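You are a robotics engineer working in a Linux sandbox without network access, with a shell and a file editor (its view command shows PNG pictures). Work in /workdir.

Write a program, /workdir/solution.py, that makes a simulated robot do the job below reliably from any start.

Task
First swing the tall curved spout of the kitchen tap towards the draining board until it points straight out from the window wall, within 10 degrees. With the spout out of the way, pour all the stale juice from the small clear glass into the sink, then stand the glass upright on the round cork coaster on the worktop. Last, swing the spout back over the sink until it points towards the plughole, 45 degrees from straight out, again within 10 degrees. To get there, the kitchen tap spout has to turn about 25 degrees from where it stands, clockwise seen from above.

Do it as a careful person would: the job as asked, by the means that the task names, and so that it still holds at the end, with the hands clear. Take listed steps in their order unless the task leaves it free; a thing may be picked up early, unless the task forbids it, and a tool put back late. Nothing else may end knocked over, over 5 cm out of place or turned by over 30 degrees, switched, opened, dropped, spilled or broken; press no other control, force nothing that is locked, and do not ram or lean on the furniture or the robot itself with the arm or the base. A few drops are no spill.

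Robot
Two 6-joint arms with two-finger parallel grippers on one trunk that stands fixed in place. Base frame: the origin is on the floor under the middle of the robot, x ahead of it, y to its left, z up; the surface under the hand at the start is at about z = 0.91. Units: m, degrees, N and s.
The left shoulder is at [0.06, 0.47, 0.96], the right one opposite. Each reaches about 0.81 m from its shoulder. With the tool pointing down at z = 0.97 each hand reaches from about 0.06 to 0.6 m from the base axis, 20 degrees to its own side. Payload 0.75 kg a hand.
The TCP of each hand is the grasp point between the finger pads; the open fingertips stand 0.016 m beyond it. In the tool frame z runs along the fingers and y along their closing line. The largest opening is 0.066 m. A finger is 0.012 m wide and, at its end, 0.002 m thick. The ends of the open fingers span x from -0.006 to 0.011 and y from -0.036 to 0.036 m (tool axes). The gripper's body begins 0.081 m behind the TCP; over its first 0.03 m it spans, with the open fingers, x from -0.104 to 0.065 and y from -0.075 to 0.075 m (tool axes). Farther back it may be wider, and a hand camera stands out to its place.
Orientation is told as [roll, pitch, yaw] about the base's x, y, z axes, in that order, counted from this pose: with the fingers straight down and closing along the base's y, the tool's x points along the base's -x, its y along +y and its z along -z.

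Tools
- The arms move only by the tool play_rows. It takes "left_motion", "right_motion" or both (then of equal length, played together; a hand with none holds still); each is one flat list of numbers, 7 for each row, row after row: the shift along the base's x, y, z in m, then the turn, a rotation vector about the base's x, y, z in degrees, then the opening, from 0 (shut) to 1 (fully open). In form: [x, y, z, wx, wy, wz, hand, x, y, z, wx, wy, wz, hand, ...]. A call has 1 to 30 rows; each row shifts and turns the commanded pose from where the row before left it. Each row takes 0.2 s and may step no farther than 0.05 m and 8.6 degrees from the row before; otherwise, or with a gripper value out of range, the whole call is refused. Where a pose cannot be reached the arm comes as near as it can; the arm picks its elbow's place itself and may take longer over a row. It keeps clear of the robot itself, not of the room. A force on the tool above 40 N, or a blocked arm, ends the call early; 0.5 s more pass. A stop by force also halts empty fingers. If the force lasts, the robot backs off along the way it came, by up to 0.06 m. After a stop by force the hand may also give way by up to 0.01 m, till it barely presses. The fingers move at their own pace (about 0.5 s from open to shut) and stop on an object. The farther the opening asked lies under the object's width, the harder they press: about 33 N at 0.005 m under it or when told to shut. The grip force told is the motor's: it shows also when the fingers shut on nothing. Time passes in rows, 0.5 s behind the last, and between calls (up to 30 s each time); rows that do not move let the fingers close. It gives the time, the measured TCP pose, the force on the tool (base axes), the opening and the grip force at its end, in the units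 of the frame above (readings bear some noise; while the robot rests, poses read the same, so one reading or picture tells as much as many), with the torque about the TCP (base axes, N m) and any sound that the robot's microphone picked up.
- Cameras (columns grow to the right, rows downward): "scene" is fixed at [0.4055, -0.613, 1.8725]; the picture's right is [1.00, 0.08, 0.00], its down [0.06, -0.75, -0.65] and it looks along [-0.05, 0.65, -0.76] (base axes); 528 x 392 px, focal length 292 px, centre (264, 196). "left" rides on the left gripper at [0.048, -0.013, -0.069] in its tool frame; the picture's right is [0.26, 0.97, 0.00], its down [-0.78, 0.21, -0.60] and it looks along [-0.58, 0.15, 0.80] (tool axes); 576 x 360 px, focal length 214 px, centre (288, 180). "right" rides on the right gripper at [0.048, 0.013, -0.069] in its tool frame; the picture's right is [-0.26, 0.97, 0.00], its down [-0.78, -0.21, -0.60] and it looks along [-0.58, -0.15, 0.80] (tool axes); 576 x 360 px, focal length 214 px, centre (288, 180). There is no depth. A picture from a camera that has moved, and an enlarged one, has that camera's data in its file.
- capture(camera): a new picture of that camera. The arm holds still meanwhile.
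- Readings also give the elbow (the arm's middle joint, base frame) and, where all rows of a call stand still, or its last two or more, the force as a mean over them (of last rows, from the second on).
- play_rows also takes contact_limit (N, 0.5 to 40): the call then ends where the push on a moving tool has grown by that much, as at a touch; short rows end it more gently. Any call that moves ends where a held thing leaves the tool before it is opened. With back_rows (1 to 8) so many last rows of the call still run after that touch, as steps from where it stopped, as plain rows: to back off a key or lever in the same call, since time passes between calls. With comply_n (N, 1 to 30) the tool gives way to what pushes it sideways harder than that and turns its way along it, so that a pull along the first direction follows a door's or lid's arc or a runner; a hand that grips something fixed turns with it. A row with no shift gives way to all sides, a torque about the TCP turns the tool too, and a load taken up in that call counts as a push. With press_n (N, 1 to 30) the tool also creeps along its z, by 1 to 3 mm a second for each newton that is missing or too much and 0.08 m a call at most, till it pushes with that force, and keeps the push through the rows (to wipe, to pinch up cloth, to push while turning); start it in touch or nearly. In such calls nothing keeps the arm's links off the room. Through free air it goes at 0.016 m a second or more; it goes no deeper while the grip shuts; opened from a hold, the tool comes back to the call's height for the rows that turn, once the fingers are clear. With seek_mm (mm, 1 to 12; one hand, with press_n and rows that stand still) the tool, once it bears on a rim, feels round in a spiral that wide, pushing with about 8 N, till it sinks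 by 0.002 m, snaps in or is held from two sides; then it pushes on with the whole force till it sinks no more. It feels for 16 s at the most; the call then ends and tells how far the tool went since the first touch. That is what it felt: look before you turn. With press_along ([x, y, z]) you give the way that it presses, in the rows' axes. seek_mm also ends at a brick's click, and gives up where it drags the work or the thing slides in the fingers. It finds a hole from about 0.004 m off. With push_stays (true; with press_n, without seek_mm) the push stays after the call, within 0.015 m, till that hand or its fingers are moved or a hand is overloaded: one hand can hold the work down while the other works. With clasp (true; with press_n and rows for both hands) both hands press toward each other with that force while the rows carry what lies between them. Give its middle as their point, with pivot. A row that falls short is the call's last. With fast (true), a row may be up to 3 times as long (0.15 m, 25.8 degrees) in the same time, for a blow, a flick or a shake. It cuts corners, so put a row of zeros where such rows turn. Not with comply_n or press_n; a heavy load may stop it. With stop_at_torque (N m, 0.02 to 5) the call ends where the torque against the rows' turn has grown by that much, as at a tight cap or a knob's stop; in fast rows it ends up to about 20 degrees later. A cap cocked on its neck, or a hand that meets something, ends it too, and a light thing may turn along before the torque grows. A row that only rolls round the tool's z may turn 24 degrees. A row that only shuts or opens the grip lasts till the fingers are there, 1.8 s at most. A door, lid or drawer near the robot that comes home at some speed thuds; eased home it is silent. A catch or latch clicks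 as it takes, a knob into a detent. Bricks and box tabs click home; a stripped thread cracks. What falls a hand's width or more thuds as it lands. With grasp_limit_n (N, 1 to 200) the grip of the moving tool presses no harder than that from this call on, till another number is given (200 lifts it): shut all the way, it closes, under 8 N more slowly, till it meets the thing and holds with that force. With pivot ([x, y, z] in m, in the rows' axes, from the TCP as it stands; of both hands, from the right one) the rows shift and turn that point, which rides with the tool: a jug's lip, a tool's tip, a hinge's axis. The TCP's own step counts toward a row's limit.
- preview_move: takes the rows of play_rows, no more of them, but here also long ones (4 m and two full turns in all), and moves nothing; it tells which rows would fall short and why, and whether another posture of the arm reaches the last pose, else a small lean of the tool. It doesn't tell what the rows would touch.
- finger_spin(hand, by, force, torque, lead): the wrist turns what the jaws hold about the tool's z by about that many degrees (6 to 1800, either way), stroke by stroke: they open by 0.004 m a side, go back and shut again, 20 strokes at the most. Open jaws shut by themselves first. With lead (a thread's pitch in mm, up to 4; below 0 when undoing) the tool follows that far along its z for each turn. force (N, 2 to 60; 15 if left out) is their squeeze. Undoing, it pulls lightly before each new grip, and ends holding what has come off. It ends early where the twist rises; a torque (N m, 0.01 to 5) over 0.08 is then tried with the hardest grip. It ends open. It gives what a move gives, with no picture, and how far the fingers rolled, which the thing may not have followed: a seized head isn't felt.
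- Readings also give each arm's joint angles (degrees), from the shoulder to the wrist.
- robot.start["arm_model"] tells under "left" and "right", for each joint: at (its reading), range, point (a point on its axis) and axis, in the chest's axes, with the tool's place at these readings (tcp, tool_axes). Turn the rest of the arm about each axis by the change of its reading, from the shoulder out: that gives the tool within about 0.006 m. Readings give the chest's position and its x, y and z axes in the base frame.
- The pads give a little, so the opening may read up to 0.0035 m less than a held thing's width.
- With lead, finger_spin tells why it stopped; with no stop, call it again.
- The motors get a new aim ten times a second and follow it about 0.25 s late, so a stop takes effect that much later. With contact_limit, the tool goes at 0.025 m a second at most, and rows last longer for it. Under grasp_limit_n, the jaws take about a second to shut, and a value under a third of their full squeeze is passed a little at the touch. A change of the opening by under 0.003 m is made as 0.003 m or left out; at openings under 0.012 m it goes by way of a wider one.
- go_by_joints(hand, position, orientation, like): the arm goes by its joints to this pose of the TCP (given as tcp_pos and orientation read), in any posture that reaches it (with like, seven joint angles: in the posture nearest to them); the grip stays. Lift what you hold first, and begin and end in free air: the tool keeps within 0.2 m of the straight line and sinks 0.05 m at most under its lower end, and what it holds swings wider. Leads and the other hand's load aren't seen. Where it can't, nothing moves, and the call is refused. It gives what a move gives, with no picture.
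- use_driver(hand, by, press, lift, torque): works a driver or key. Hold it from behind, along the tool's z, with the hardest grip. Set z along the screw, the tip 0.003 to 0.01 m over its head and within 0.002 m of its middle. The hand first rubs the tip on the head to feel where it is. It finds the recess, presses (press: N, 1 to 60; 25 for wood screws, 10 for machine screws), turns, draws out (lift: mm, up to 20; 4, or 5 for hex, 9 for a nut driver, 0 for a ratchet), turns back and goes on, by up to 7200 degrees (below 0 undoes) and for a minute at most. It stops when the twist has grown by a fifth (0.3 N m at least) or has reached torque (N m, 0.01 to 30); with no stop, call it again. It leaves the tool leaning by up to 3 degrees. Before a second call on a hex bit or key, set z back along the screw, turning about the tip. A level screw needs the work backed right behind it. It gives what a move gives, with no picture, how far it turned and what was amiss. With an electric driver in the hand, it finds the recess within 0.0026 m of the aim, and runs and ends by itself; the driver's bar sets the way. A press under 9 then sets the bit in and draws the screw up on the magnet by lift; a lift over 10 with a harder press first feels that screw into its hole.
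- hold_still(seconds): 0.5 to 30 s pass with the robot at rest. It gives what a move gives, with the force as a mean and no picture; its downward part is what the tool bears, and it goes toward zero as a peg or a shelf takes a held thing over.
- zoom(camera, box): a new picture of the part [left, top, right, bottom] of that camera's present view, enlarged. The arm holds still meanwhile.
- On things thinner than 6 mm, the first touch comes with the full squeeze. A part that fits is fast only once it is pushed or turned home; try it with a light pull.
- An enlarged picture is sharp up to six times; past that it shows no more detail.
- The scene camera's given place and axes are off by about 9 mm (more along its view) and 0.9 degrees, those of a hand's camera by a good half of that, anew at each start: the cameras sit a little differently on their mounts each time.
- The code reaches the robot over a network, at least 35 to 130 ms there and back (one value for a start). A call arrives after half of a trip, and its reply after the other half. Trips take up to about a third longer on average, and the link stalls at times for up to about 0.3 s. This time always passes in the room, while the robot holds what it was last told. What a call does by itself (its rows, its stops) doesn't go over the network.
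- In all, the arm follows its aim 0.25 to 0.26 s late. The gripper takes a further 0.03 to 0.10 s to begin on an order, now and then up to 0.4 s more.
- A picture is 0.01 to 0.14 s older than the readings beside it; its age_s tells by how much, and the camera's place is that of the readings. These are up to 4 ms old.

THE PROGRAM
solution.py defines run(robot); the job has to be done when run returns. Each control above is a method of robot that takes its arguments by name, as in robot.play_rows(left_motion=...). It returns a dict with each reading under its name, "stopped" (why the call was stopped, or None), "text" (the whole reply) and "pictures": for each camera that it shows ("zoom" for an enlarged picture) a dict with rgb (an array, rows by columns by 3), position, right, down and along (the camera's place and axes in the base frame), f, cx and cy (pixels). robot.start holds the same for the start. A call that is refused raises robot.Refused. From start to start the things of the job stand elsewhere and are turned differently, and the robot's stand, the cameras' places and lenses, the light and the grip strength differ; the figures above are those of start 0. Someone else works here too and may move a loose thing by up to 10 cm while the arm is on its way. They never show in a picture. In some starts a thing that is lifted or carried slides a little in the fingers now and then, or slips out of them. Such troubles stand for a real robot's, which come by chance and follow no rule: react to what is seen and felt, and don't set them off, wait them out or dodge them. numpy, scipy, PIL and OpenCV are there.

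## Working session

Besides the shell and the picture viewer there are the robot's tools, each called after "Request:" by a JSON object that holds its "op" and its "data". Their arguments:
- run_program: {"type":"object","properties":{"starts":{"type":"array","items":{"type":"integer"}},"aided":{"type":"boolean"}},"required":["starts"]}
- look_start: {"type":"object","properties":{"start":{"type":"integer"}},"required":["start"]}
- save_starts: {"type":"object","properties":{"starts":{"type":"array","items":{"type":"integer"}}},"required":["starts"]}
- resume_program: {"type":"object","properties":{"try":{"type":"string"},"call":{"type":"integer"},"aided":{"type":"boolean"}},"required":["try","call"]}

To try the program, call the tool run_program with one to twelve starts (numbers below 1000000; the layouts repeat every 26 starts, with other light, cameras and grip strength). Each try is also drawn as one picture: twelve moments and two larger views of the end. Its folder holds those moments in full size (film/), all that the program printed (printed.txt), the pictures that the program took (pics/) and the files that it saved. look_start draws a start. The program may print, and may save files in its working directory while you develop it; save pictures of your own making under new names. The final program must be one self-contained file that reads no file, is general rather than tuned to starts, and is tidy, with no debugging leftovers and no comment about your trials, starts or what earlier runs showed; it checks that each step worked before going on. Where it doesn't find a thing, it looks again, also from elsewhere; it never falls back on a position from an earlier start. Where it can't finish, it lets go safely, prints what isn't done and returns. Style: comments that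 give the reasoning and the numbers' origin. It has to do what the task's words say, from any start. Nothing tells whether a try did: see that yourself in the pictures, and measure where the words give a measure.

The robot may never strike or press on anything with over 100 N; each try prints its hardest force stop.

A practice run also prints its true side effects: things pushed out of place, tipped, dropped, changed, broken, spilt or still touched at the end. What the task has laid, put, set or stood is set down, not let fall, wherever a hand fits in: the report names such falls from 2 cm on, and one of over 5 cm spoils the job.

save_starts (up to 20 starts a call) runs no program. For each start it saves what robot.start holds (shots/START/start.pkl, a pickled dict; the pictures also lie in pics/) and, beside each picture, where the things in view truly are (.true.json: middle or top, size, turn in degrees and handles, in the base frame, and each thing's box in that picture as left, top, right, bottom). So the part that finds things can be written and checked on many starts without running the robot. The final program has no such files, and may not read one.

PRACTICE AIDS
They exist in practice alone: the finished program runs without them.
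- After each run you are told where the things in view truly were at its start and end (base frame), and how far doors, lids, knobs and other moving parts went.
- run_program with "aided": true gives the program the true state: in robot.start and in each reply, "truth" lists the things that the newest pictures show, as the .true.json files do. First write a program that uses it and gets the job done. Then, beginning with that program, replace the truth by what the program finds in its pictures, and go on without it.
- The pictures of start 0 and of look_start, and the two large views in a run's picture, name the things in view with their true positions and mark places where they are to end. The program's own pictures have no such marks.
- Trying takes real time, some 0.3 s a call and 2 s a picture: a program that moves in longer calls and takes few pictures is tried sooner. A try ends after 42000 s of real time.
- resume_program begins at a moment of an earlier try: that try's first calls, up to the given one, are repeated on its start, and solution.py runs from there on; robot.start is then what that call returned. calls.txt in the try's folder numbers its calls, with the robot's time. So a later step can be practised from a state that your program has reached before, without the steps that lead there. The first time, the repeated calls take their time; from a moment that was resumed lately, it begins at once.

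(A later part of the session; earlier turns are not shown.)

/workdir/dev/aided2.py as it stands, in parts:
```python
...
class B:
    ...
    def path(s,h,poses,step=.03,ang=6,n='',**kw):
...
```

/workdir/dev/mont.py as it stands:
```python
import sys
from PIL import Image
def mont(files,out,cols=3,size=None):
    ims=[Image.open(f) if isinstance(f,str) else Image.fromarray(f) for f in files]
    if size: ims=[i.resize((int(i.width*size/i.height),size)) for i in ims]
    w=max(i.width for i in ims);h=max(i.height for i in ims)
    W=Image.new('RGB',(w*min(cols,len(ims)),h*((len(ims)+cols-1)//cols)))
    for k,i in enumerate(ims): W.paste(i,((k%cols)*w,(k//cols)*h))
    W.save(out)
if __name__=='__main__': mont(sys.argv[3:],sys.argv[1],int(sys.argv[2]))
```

View /workdir/pics/a.png

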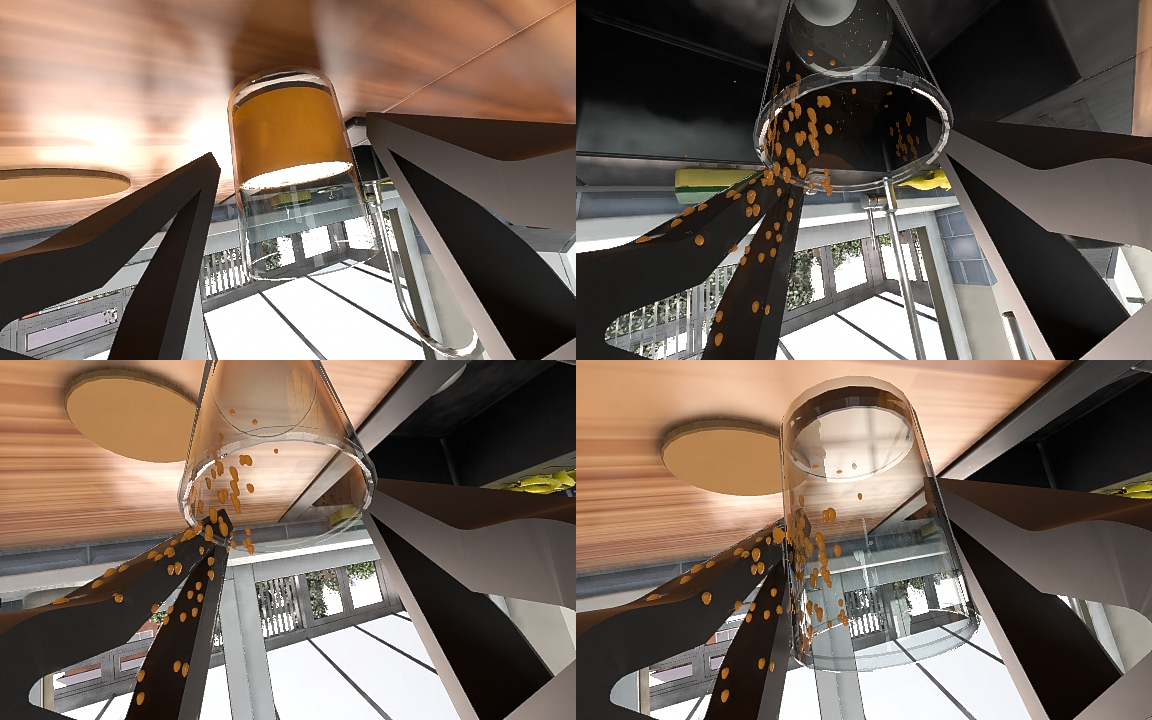

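Request:
{"op": "run_program", "data": {"starts": [1119,1120,1121,1122,1123,1124,1125,1126,1127,1128,1129,1130]}}

```text
start 1119: the program ran to its end; ended at 159 s after 95 calls; force stops 0; side effects: none; picture: runs/037_start1119/film.png
truly, at the start (base frame, m): kitchen tap spout middle [0.696, 0.309, 1.279], turned to 25.0 degrees (shut 0.0, open 60.0); small glass middle [0.32, -0.176, 0.948], turned 51.0 degrees; kitchen sink top [0.56, 0.098, 0.748], turned -90.0 degrees; coaster middle [0.368, -0.433, 0.913], turned -86.0 degrees; cutlery top drawer middle [0.476, -0.458, 0.779], slid to 0.0 (shut 0.0, open 0.42); dish cloth middle [0.667, 0.489, 0.932], its own corners [[0.576, 0.519, 0.918], [0.657, 0.452, 0.918], [0.791, 0.464, 0.918], [0.705, 0.522, 0.957]], 28% lying open
truly, at the end (base frame, m): kitchen tap spout middle [0.71, 0.288, 1.279], turned to 42.5 degrees (shut 0.0, open 60.0); small glass middle [0.372, -0.431, 0.954], turned 14.0 degrees; kitchen sink top [0.56, 0.098, 0.748], turned -90.0 degrees; coaster middle [0.368, -0.433, 0.913], turned -85.0 degrees; cutlery top drawer middle [0.476, -0.458, 0.779], slid to 0.0 (shut 0.0, open 0.42); dish cloth middle [0.667, 0.489, 0.932], its own corners [[0.576, 0.519, 0.918], [0.657, 0.452, 0.918], [0.791, 0.464, 0.918], [0.705, 0.522, 0.957]], 28% lying open
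truly, parts that move: kitchen tap spout turns from 0 (shut) to 60 (open) degrees: 25 at the start, 1.1 to 42.5 on the way, 42.5 at the end; cutlery top drawer slides from 0 (shut) to 420 (open) mm: 0 at the start, 0 to 0 on the way, 0 at the end; kitchen tap lever turns from 0 (shut) to 40 (open) degrees: 0 at the start, 0 to 0 on the way, 0 at the end; cutlery second drawer slides from 0 (shut) to 420 (open) mm: 0 at the start, 0 to 0 on the way, 0 at the end
Done: the juice is poured out, the glass is on the coaster and the spout is back over the sink.

start 1120: the program ran to its end; ended at 155 s after 95 calls; force stops 0; side effects: none; picture: runs/037_start1120/film.png
truly, at the start (base frame, m): kitchen tap spout middle [0.696, 0.309, 1.279], turned to 25.0 degrees (shut 0.0, open 60.0); small glass middle [0.314, -0.067, 0.948], turned -162.0 degrees; kitchen sink top [0.56, 0.098, 0.748], turned -90.0 degrees; coaster middle [0.365, -0.334, 0.913], turned 59.0 degrees; cutlery top drawer middle [0.476, -0.458, 0.779], slid to 0.0 (shut 0.0, open 0.42); dish cloth middle [0.667, 0.489, 0.932], its own corners [[0.576, 0.519, 0.918], [0.657, 0.452, 0.918], [0.791, 0.464, 0.918], [0.705, 0.522, 0.957]], 28% lying open
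truly, at the end (base frame, m): kitchen tap spout middle [0.708, 0.291, 1.279], turned to 40.3 degrees (shut 0.0, open 60.0); small glass middle [0.362, -0.333, 0.954], turned 165.0 degrees; kitchen sink top [0.56, 0.098, 0.748], turned -90.0 degrees; coaster middle [0.365, -0.334, 0.913], turned 59.0 degrees; cutlery top drawer middle [0.476, -0.458, 0.779], slid to 0.0 (shut 0.0, open 0.42); dish cloth middle [0.667, 0.489, 0.932], its own corners [[0.576, 0.519, 0.918], [0.657, 0.452, 0.918], [0.791, 0.464, 0.918], [0.705, 0.522, 0.957]], 28% lying open
truly, parts that move: kitchen tap spout turns from 0 (shut) to 60 (open) degrees: 25 at the start, -2.3 to 40.3 on the way, 40.3 at the end; cutlery top drawer slides from 0 (shut) to 420 (open) mm: 0 at the start, 0 to 0 on the way, 0 at the end; kitchen tap lever turns from 0 (shut) to 40 (open) degrees: 0 at the start, 0 to 0 on the way, 0 at the end
Done: the juice is poured out, the glass is on the coaster and the spout is back over the sink.

start 1121: the program ran to its end; ended at 157 s after 96 calls; force stops 0; side effects: none; picture: runs/037_start1121/film.png
truly, at the start (base frame, m): kitchen tap spout middle [0.696, 0.309, 1.279], turned to 25.0 degrees (shut 0.0, open 60.0); small glass middle [0.306, -0.205, 0.948], turned 79.0 degrees; kitchen sink top [0.56, 0.098, 0.748], turned -90.0 degrees; coaster middle [0.38, -0.355, 0.913], turned -79.0 degrees; cutlery top drawer middle [0.476, -0.458, 0.779], slid to 0.0 (shut 0.0, open 0.42); dish cloth middle [0.667, 0.489, 0.932], its own corners [[0.576, 0.519, 0.918], [0.657, 0.452, 0.918], [0.791, 0.464, 0.918], [0.705, 0.522, 0.957]], 28% lying open
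truly, at the end (base frame, m): kitchen tap spout middle [0.711, 0.287, 1.279], turned to 43.7 degrees (shut 0.0, open 60.0); small glass middle [0.374, -0.356, 0.954], turned 49.0 degrees; kitchen sink top [0.56, 0.098, 0.748], turned -90.0 degrees; coaster middle [0.38, -0.355, 0.913], turned -79.0 degrees; cutlery top drawer middle [0.476, -0.458, 0.779], slid to 0.0 (shut 0.0, open 0.42); dish cloth middle [0.667, 0.489, 0.932], its own corners [[0.576, 0.519, 0.918], [0.657, 0.452, 0.918], [0.791, 0.464, 0.918], [0.705, 0.522, 0.957]], 28% lying open
truly, parts that move: kitchen tap spout turns from 0 (shut) to 60 (open) degrees: 25 at the start, 3.8 to 43.7 on the way, 43.7 at the end; cutlery top drawer slides from 0 (shut) to 420 (open) mm: 0 at the start, 0 to 0 on the way, 0 at the end; kitchen tap lever turns from 0 (shut) to 40 (open) degrees: 0 at the start, 0 to 0 on the way, 0 at the end; cutlery second drawer slides from 0 (shut) to 420 (open) mm: 0 at the start, 0 to 0 on the way, 0 at the end
Done: the juice is poured out, the glass is on the coaster and the spout is back over the sink.

start 1122: the program ran to its end; ended at 159 s after 100 calls; force stops 0; side effects: none; picture: runs/037_start1122/film.png
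truly, at the start (base frame, m): kitchen tap spout middle [0.696, 0.309, 1.279], turned to 25.0 degrees (shut 0.0, open 60.0); small glass middle [0.313, -0.084, 0.948], turned 140.0 degrees; kitchen sink top [0.56, 0.098, 0.748], turned -90.0 degrees; coaster middle [0.363, -0.43, 0.913], turned -115.0 degrees; cutlery top drawer middle [0.476, -0.458, 0.779], slid to 0.0 (shut 0.0, open 0.42); dish cloth middle [0.667, 0.489, 0.932], its own corners [[0.576, 0.519, 0.918], [0.657, 0.452, 0.918], [0.791, 0.464, 0.918], [0.705, 0.522, 0.957]], 28% lying open
truly, at the end (base frame, m): kitchen tap spout middle [0.712, 0.286, 1.279], turned to 44.3 degrees (shut 0.0, open 60.0); small glass middle [0.352, -0.431, 0.954], turned 89.0 degrees; kitchen sink top [0.56, 0.098, 0.748], turned -90.0 degrees; coaster middle [0.363, -0.43, 0.913], turned -115.0 degrees; cutlery top drawer middle [0.476, -0.458, 0.779], slid to 0.0 (shut 0.0, open 0.42)
truly, parts that move: kitchen tap spout turns from 0 (shut) to 60 (open) degrees: 25 at the start, 4.5 to 44.3 on the way, 44.3 at the end; cutlery top drawer slides from 0 (shut) to 420 (open) mm: 0 at the start, 0 to 0 on the way, 0 at the end; kitchen tap lever turns from 0 (shut) to 40 (open) degrees: 0 at the start, 0 to 0 on the way, 0 at the end
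Done: the juice is poured out, the glass is on the coaster and the spout is back over the sink.

start 1123: the program ran to its end; ended at 149 s after 95 calls; force stops 0; side effects: none; picture: runs/037_start1123/film.png
truly, at the start (base frame, m): kitchen tap spout middle [0.696, 0.309, 1.279], turned to 25.0 degrees (shut 0.0, open 60.0); small glass middle [0.295, -0.153, 0.948], turned -19.0 degrees; kitchen sink top [0.56, 0.098, 0.748], turned -90.0 degrees; coaster middle [0.414, -0.381, 0.913], turned 52.0 degrees; cutlery top drawer middle [0.476, -0.458, 0.779], slid to 0.0 (shut 0.0, open 0.42); dish cloth middle [0.667, 0.489, 0.932], its own corners [[0.576, 0.519, 0.918], [0.657, 0.452, 0.918], [0.791, 0.464, 0.918], [0.705, 0.522, 0.957]], 28% lying open
truly, at the end (base frame, m): kitchen tap spout middle [0.709, 0.289, 1.279], turned to 41.7 degrees (shut 0.0, open 60.0); small glass middle [0.401, -0.38, 0.954], turned -58.0 degrees; kitchen sink top [0.56, 0.098, 0.748], turned -90.0 degrees; coaster middle [0.414, -0.381, 0.913], turned 52.0 degrees; cutlery top drawer middle [0.476, -0.458, 0.779], slid to 0.0 (shut 0.0, open 0.42); dish cloth middle [0.667, 0.489, 0.932], its own corners [[0.576, 0.519, 0.918], [0.657, 0.452, 0.918], [0.791, 0.464, 0.918], [0.705, 0.522, 0.957]], 28% lying open
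truly, parts that move: kitchen tap spout turns from 0 (shut) to 60 (open) degrees: 25 at the start, 2 to 41.7 on the way, 41.7 at the end; cutlery top drawer slides from 0 (shut) to 420 (open) mm: 0 at the start, 0 to 0 on the way, 0 at the end; kitchen tap lever turns from 0 (shut) to 40 (open) degrees: 0 at the start, 0 to 0 on the way, 0 at the end
Done: the juice is poured out, the glass is on the coaster and the spout is back over the sink.

start 1124: the program ran to its end; ended at 152 s after 94 calls; force stops 0; side effects: none; picture: runs/037_start1124/film.png
truly, at the start (base frame, m): kitchen tap spout middle [0.696, 0.309, 1.279], turned to 25.0 degrees (shut 0.0, open 60.0); small glass middle [0.291, -0.2, 0.948], turned -53.0 degrees; kitchen sink top [0.56, 0.098, 0.748], turned -90.0 degrees; coaster middle [0.426, -0.35, 0.913], turned -124.0 degrees; cutlery top drawer middle [0.476, -0.458, 0.779], slid to 0.0 (shut 0.0, open 0.42); dish cloth middle [0.667, 0.489, 0.932], its own corners [[0.576, 0.519, 0.918], [0.657, 0.452, 0.918], [0.791, 0.464, 0.918], [0.705, 0.522, 0.957]], 28% lying open
truly, at the end (base frame, m): kitchen tap spout middle [0.712, 0.286, 1.279], turned to 44.2 degrees (shut 0.0, open 60.0); small glass middle [0.424, -0.348, 0.954], turned -86.0 degrees; kitchen sink top [0.56, 0.098, 0.748], turned -90.0 degrees; coaster middle [0.426, -0.35, 0.913], turned -124.0 degrees; cutlery top drawer middle [0.476, -0.458, 0.779], slid to 0.0 (shut 0.0, open 0.42); dish cloth middle [0.667, 0.489, 0.932], its own corners [[0.576, 0.519, 0.918], [0.657, 0.452, 0.918], [0.791, 0.464, 0.918], [0.705, 0.522, 0.957]], 28% lying open
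truly, parts that move: kitchen tap spout turns from 0 (shut) to 60 (open) degrees: 25 at the start, 3.4 to 44.2 on the way, 44.2 at the end; cutlery top drawer slides from 0 (shut) to 420 (open) mm: 0 at the start, 0 to 0 on the way, 0 at the end; kitchen tap lever turns from 0 (shut) to 40 (open) degrees: 0 at the start, 0 to 0 on the way, 0 at the end; cutlery second drawer slides from 0 (shut) to 420 (open) mm: 0 at the start, 0 to 0 on the way, 0 at the end
Done: the juice is poured out, the glass is on the coaster and the spout is back over the sink.

start 1125: the program ran to its end; ended at 176 s after 118 calls; force stops 0; side effects: none; picture: runs/037_start1125/film.png
truly, at the start (base frame, m): kitchen tap spout middle [0.696, 0.309, 1.279], turned to 25.0 degrees (shut 0.0, open 60.0); small glass middle [0.38, -0.257, 0.948], turned -145.0 degrees; kitchen sink top [0.56, 0.098, 0.748], turned -90.0 degrees; coaster middle [0.414, -0.361, 0.913], turned -75.0 degrees; cutlery top drawer middle [0.476, -0.458, 0.779], slid to 0.0 (shut 0.0, open 0.42); dish cloth middle [0.667, 0.489, 0.932], its own corners [[0.576, 0.519, 0.918], [0.657, 0.452, 0.918], [0.791, 0.464, 0.918], [0.705, 0.522, 0.957]], 28% lying open
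truly, at the end (base frame, m): kitchen tap spout middle [0.71, 0.289, 1.279], turned to 42.1 degrees (shut 0.0, open 60.0); small glass middle [0.416, -0.369, 0.954], turned 177.0 degrees; kitchen sink top [0.56, 0.098, 0.748], turned -90.0 degrees; coaster middle [0.414, -0.361, 0.913], turned -75.0 degrees; cutlery top drawer middle [0.476, -0.458, 0.779], slid to 0.0 (shut 0.0, open 0.42); dish cloth middle [0.667, 0.489, 0.932], its own corners [[0.576, 0.519, 0.918], [0.657, 0.452, 0.918], [0.791, 0.464, 0.918], [0.705, 0.522, 0.957]], 28% lying open
truly, parts that move: kitchen tap spout turns from 0 (shut) to 60 (open) degrees: 25 at the start, 1.5 to 42.1 on the way, 42.1 at the end; cutlery top drawer slides from 0 (shut) to 420 (open) mm: 0 at the start, 0 to 0 on the way, 0 at the end; kitchen tap lever turns from 0 (shut) to 40 (open) degrees: 0 at the start, 0 to 0 on the way, 0 at the end; cutlery second drawer slides from 0 (shut) to 420 (open) mm: 0 at the start, 0 to 0 on the way, 0 at the end
The glass slipped; juice may be spilt.
Done: the juice is poured out, the glass is on the coaster and the spout is back over the sink.

start 1126: the program ran to its end; ended at 158 s after 97 calls; force stops 0; side effects: none; picture: runs/037_start1126/film.png
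truly, at the start (base frame, m): kitchen tap spout middle [0.696, 0.309, 1.279], turned to 25.0 degrees (shut 0.0, open 60.0); small glass middle [0.317, -0.033, 0.948], turned -61.0 degrees; kitchen sink top [0.56, 0.098, 0.748], turned -90.0 degrees; coaster middle [0.337, -0.438, 0.913], turned -80.0 degrees; cutlery top drawer middle [0.476, -0.458, 0.779], slid to 0.0 (shut 0.0, open 0.42); dish cloth middle [0.667, 0.489, 0.932], its own corners [[0.576, 0.519, 0.918], [0.657, 0.452, 0.918], [0.791, 0.464, 0.918], [0.705, 0.522, 0.957]], 28% lying open
truly, at the end (base frame, m): kitchen tap spout middle [0.711, 0.287, 1.279], turned to 43.2 degrees (shut 0.0, open 60.0); small glass middle [0.338, -0.438, 0.954], turned -113.0 degrees; kitchen sink top [0.56, 0.098, 0.748], turned -90.0 degrees; coaster middle [0.337, -0.438, 0.913], turned -81.0 degrees; cutlery top drawer middle [0.476, -0.458, 0.779], slid to 0.0 (shut 0.0, open 0.42); dish cloth middle [0.667, 0.489, 0.932], its own corners [[0.576, 0.519, 0.918], [0.657, 0.452, 0.918], [0.791, 0.464, 0.918], [0.705, 0.522, 0.957]], 28% lying open
truly, parts that move: kitchen tap spout turns from 0 (shut) to 60 (open) degrees: 25 at the start, 2.6 to 43.2 on the way, 43.2 at the end; cutlery top drawer slides from 0 (shut) to 420 (open) mm: 0 at the start, 0 to 0 on the way, 0 at the end; kitchen tap lever turns from 0 (shut) to 40 (open) degrees: 0 at the start, 0 to 0 on the way, 0 at the end; cutlery second drawer slides from 0 (shut) to 420 (open) mm: 0 at the start, 0 to 0 on the way, 0 at the end
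Done: the juice is poured out, the glass is on the coaster and the spout is back over the sink.

start 1127: the program ran to its end; ended at 155 s after 96 calls; force stops 0; side effects: none; picture: runs/037_start1127/film.png
truly, at the start (base frame, m): kitchen tap spout middle [0.696, 0.309, 1.279], turned to 25.0 degrees (shut 0.0, open 60.0); small glass middle [0.312, -0.188, 0.948], turned 24.0 degrees; kitchen sink top [0.56, 0.098, 0.748], turned -90.0 degrees; coaster middle [0.411, -0.315, 0.913], turned 97.0 degrees; cutlery top drawer middle [0.476, -0.458, 0.779], slid to 0.0 (shut 0.0, open 0.42); dish cloth middle [0.667, 0.489, 0.932], its own corners [[0.576, 0.519, 0.918], [0.657, 0.452, 0.918], [0.791, 0.464, 0.918], [0.705, 0.522, 0.957]], 28% lying open
truly, at the end (base frame, m): kitchen tap spout middle [0.71, 0.288, 1.279], turned to 42.8 degrees (shut 0.0, open 60.0); small glass middle [0.41, -0.314, 0.954], turned 0.0 degrees; coaster middle [0.411, -0.315, 0.913], turned 97.0 degrees; cutlery top drawer middle [0.476, -0.458, 0.779], slid to 0.0 (shut 0.0, open 0.42); dish cloth middle [0.667, 0.489, 0.932], its own corners [[0.576, 0.519, 0.918], [0.657, 0.452, 0.918], [0.791, 0.464, 0.918], [0.705, 0.522, 0.957]], 28% lying open
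truly, parts that move: kitchen tap spout turns from 0 (shut) to 60 (open) degrees: 25 at the start, 1.8 to 42.8 on the way, 42.8 at the end; cutlery top drawer slides from 0 (shut) to 420 (open) mm: 0 at the start, 0 to 0 on the way, 0 at the end; kitchen tap lever turns from 0 (shut) to 40 (open) degrees: 0 at the start, 0 to 0 on the way, 0 at the end; cutlery second drawer slides from 0 (shut) to 420 (open) mm: 0 at the start, 0 to 0 on the way, 0 at the end
Done: the juice is poured out, the glass is on the coaster and the spout is back over the sink.

start 1128: the program ran to its end; ended at 158 s after 96 calls; force stops 0; side effects: none; picture: runs/037_start1128/film.png
truly, at the start (base frame, m): kitchen tap spout middle [0.696, 0.309, 1.279], turned to 25.0 degrees (shut 0.0, open 60.0); small glass middle [0.334, -0.057, 0.948], turned 69.0 degrees; kitchen sink top [0.56, 0.098, 0.748], turned -90.0 degrees; coaster middle [0.335, -0.398, 0.913], turned 65.0 degrees; cutlery top drawer middle [0.476, -0.458, 0.779], slid to 0.0 (shut 0.0, open 0.42); dish cloth middle [0.667, 0.489, 0.932], its own corners [[0.576, 0.519, 0.918], [0.657, 0.452, 0.918], [0.791, 0.464, 0.918], [0.705, 0.522, 0.957]], 28% lying open
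truly, at the end (base frame, m): kitchen tap spout middle [0.711, 0.287, 1.279], turned to 43.8 degrees (shut 0.0, open 60.0); small glass middle [0.322, -0.399, 0.954], turned 30.0 degrees; kitchen sink top [0.56, 0.098, 0.748], turned -90.0 degrees; coaster middle [0.335, -0.398, 0.913], turned 65.0 degrees; cutlery top drawer middle [0.476, -0.458, 0.779], slid to 0.0 (shut 0.0, open 0.42); dish cloth middle [0.667, 0.489, 0.932], its own corners [[0.576, 0.519, 0.918], [0.657, 0.452, 0.918], [0.791, 0.464, 0.918], [0.705, 0.522, 0.957]], 28% lying open
truly, parts that move: kitchen tap spout turns from 0 (shut) to 60 (open) degrees: 25 at the start, 3.4 to 43.8 on the way, 43.8 at the end; cutlery top drawer slides from 0 (shut) to 420 (open) mm: 0 at the start, 0 to 0 on the way, 0 at the end; kitchen tap lever turns from 0 (shut) to 40 (open) degrees: 0 at the start, 0 to 0 on the way, 0 at the end
Done: the juice is poured out, the glass is on the coaster and the spout is back over the sink.

start 1129: the program ran to its end; ended at 165 s after 97 calls; force stops 0; side effects: none; picture: runs/037_start1129/film.png
truly, at the start (base frame, m): kitchen tap spout middle [0.696, 0.309, 1.279], turned to 25.0 degrees (shut 0.0, open 60.0); small glass middle [0.41, -0.202, 0.948], turned 100.0 degrees; kitchen sink top [0.56, 0.098, 0.748], turned -90.0 degrees; coaster middle [0.421, -0.397, 0.913], turned -80.0 degrees; cutlery top drawer middle [0.476, -0.458, 0.779], slid to 0.0 (shut 0.0, open 0.42); dish cloth middle [0.667, 0.489, 0.932], its own corners [[0.576, 0.519, 0.918], [0.657, 0.452, 0.918], [0.791, 0.464, 0.918], [0.705, 0.522, 0.957]], 28% lying open
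truly, at the end (base frame, m): kitchen tap spout middle [0.709, 0.289, 1.279], turned to 41.8 degrees (shut 0.0, open 60.0); small glass middle [0.417, -0.398, 0.954], turned 74.0 degrees; kitchen sink top [0.56, 0.098, 0.748], turned -90.0 degrees; coaster middle [0.421, -0.397, 0.913], turned -80.0 degrees; cutlery top drawer middle [0.476, -0.458, 0.779], slid to 0.0 (shut 0.0, open 0.42); dish cloth middle [0.667, 0.489, 0.932], its own corners [[0.576, 0.519, 0.918], [0.657, 0.452, 0.918], [0.791, 0.464, 0.918], [0.705, 0.522, 0.957]], 28% lying open
truly, parts that move: kitchen tap spout turns from 0 (shut) to 60 (open) degrees: 25 at the start, -0.3 to 41.8 on the way, 41.8 at the end; cutlery top drawer slides from 0 (shut) to 420 (open) mm: 0 at the start, 0 to 0 on the way, 0 at the end; kitchen tap lever turns from 0 (shut) to 40 (open) degrees: 0 at the start, 0 to 0 on the way, 0 at the end; cutlery second drawer slides from 0 (shut) to 420 (open) mm: 0 at the start, 0 to 0 on the way, 0 at the end
Done: the juice is poured out, the glass is on the coaster and the spout is back over the sink.

start 1130: the program ran to its end; ended at 157 s after 97 calls; force stops 0; side effects: none; picture: runs/037_start1130/film.png
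truly, at the start (base frame, m): kitchen tap spout middle [0.696, 0.309, 1.279], turned to 25.0 degrees (shut 0.0, open 60.0); small glass middle [0.304, -0.086, 0.948], turned 158.0 degrees; kitchen sink top [0.56, 0.098, 0.748], turned -90.0 degrees; coaster middle [0.473, -0.238, 0.913], turned 147.0 degrees; cutlery top drawer middle [0.476, -0.458, 0.779], slid to 0.0 (shut 0.0, open 0.42); dish cloth middle [0.667, 0.489, 0.932], its own corners [[0.576, 0.519, 0.918], [0.657, 0.452, 0.918], [0.791, 0.464, 0.918], [0.705, 0.522, 0.957]], 28% lying open
truly, at the end (base frame, m): kitchen tap spout middle [0.709, 0.289, 1.279], turned to 41.3 degrees (shut 0.0, open 60.0); small glass middle [0.467, -0.243, 0.954], turned 141.0 degrees; kitchen sink top [0.56, 0.098, 0.748], turned -90.0 degrees; coaster middle [0.473, -0.238, 0.913], turned 147.0 degrees; cutlery top drawer middle [0.476, -0.458, 0.779], slid to 0.0 (shut 0.0, open 0.42); dish cloth middle [0.667, 0.489, 0.932], its own corners [[0.576, 0.519, 0.918], [0.657, 0.452, 0.918], [0.791, 0.464, 0.918], [0.705, 0.522, 0.957]], 28% lying open
truly, parts that move: kitchen tap spout turns from 0 (shut) to 60 (open) degrees: 25 at the start, 0.4 to 41.3 on the way, 41.3 at the end; cutlery top drawer slides from 0 (shut) to 420 (open) mm: 0 at the start, 0 to 0 on the way, 0 at the end; kitchen tap lever turns from 0 (shut) to 40 (open) degrees: 0 at the start, 0 to 0 on the way, 0 at the end
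Done: the juice is poured out, the glass is on the coaster and the spout is back over the sink.
```

```bash
cd /workdir && python - <<'EOF'
import glob,cv2,sys
sys.path.insert(0,'dev')
from mont import mont
ims=[]
for r in sorted(glob.glob('runs/037_*')):
    z=sorted(glob.glob(r+'/pics/*_zoom.png'))
    im=cv2.imread(z[-3])[...,::-1].copy(); im=cv2.resize(im,(420,312))
    cv2.putText(im,r[-4:],(5,25),0,0.9,(255,255,255),2); ims.append(im)
mont(ims,'pics/a.png',4)
EOF
ls runs/037_start1125/pics | grep png | tr '\n' ' '; cat runs/037_start1125/printed.txt
```

```text
000_left.png 000_right.png 000_scene.png 001_scene.png 002_scene.png 003_zoom.png 004_scene.png 005_zoom.png 006_zoom.png 009_left.png 011_left.png 013_left.png 016_left.png 028_zoom.png 031_right.png 033_right.png 035_right.png 039_right.png 041_right.png 055_right.png 057_right.png 059_right.png 063_right.png 066_right.png 070_right.png 088_right.png 097_right.png 121_zoom.png 123_zoom.png 126_left.png 128_left.png 130_left.png 132_left.png 143_zoom.png The glass slipped; juice may be spilt.
Done: the juice is poured out, the glass is on the coaster and the spout is back over the sink.
```

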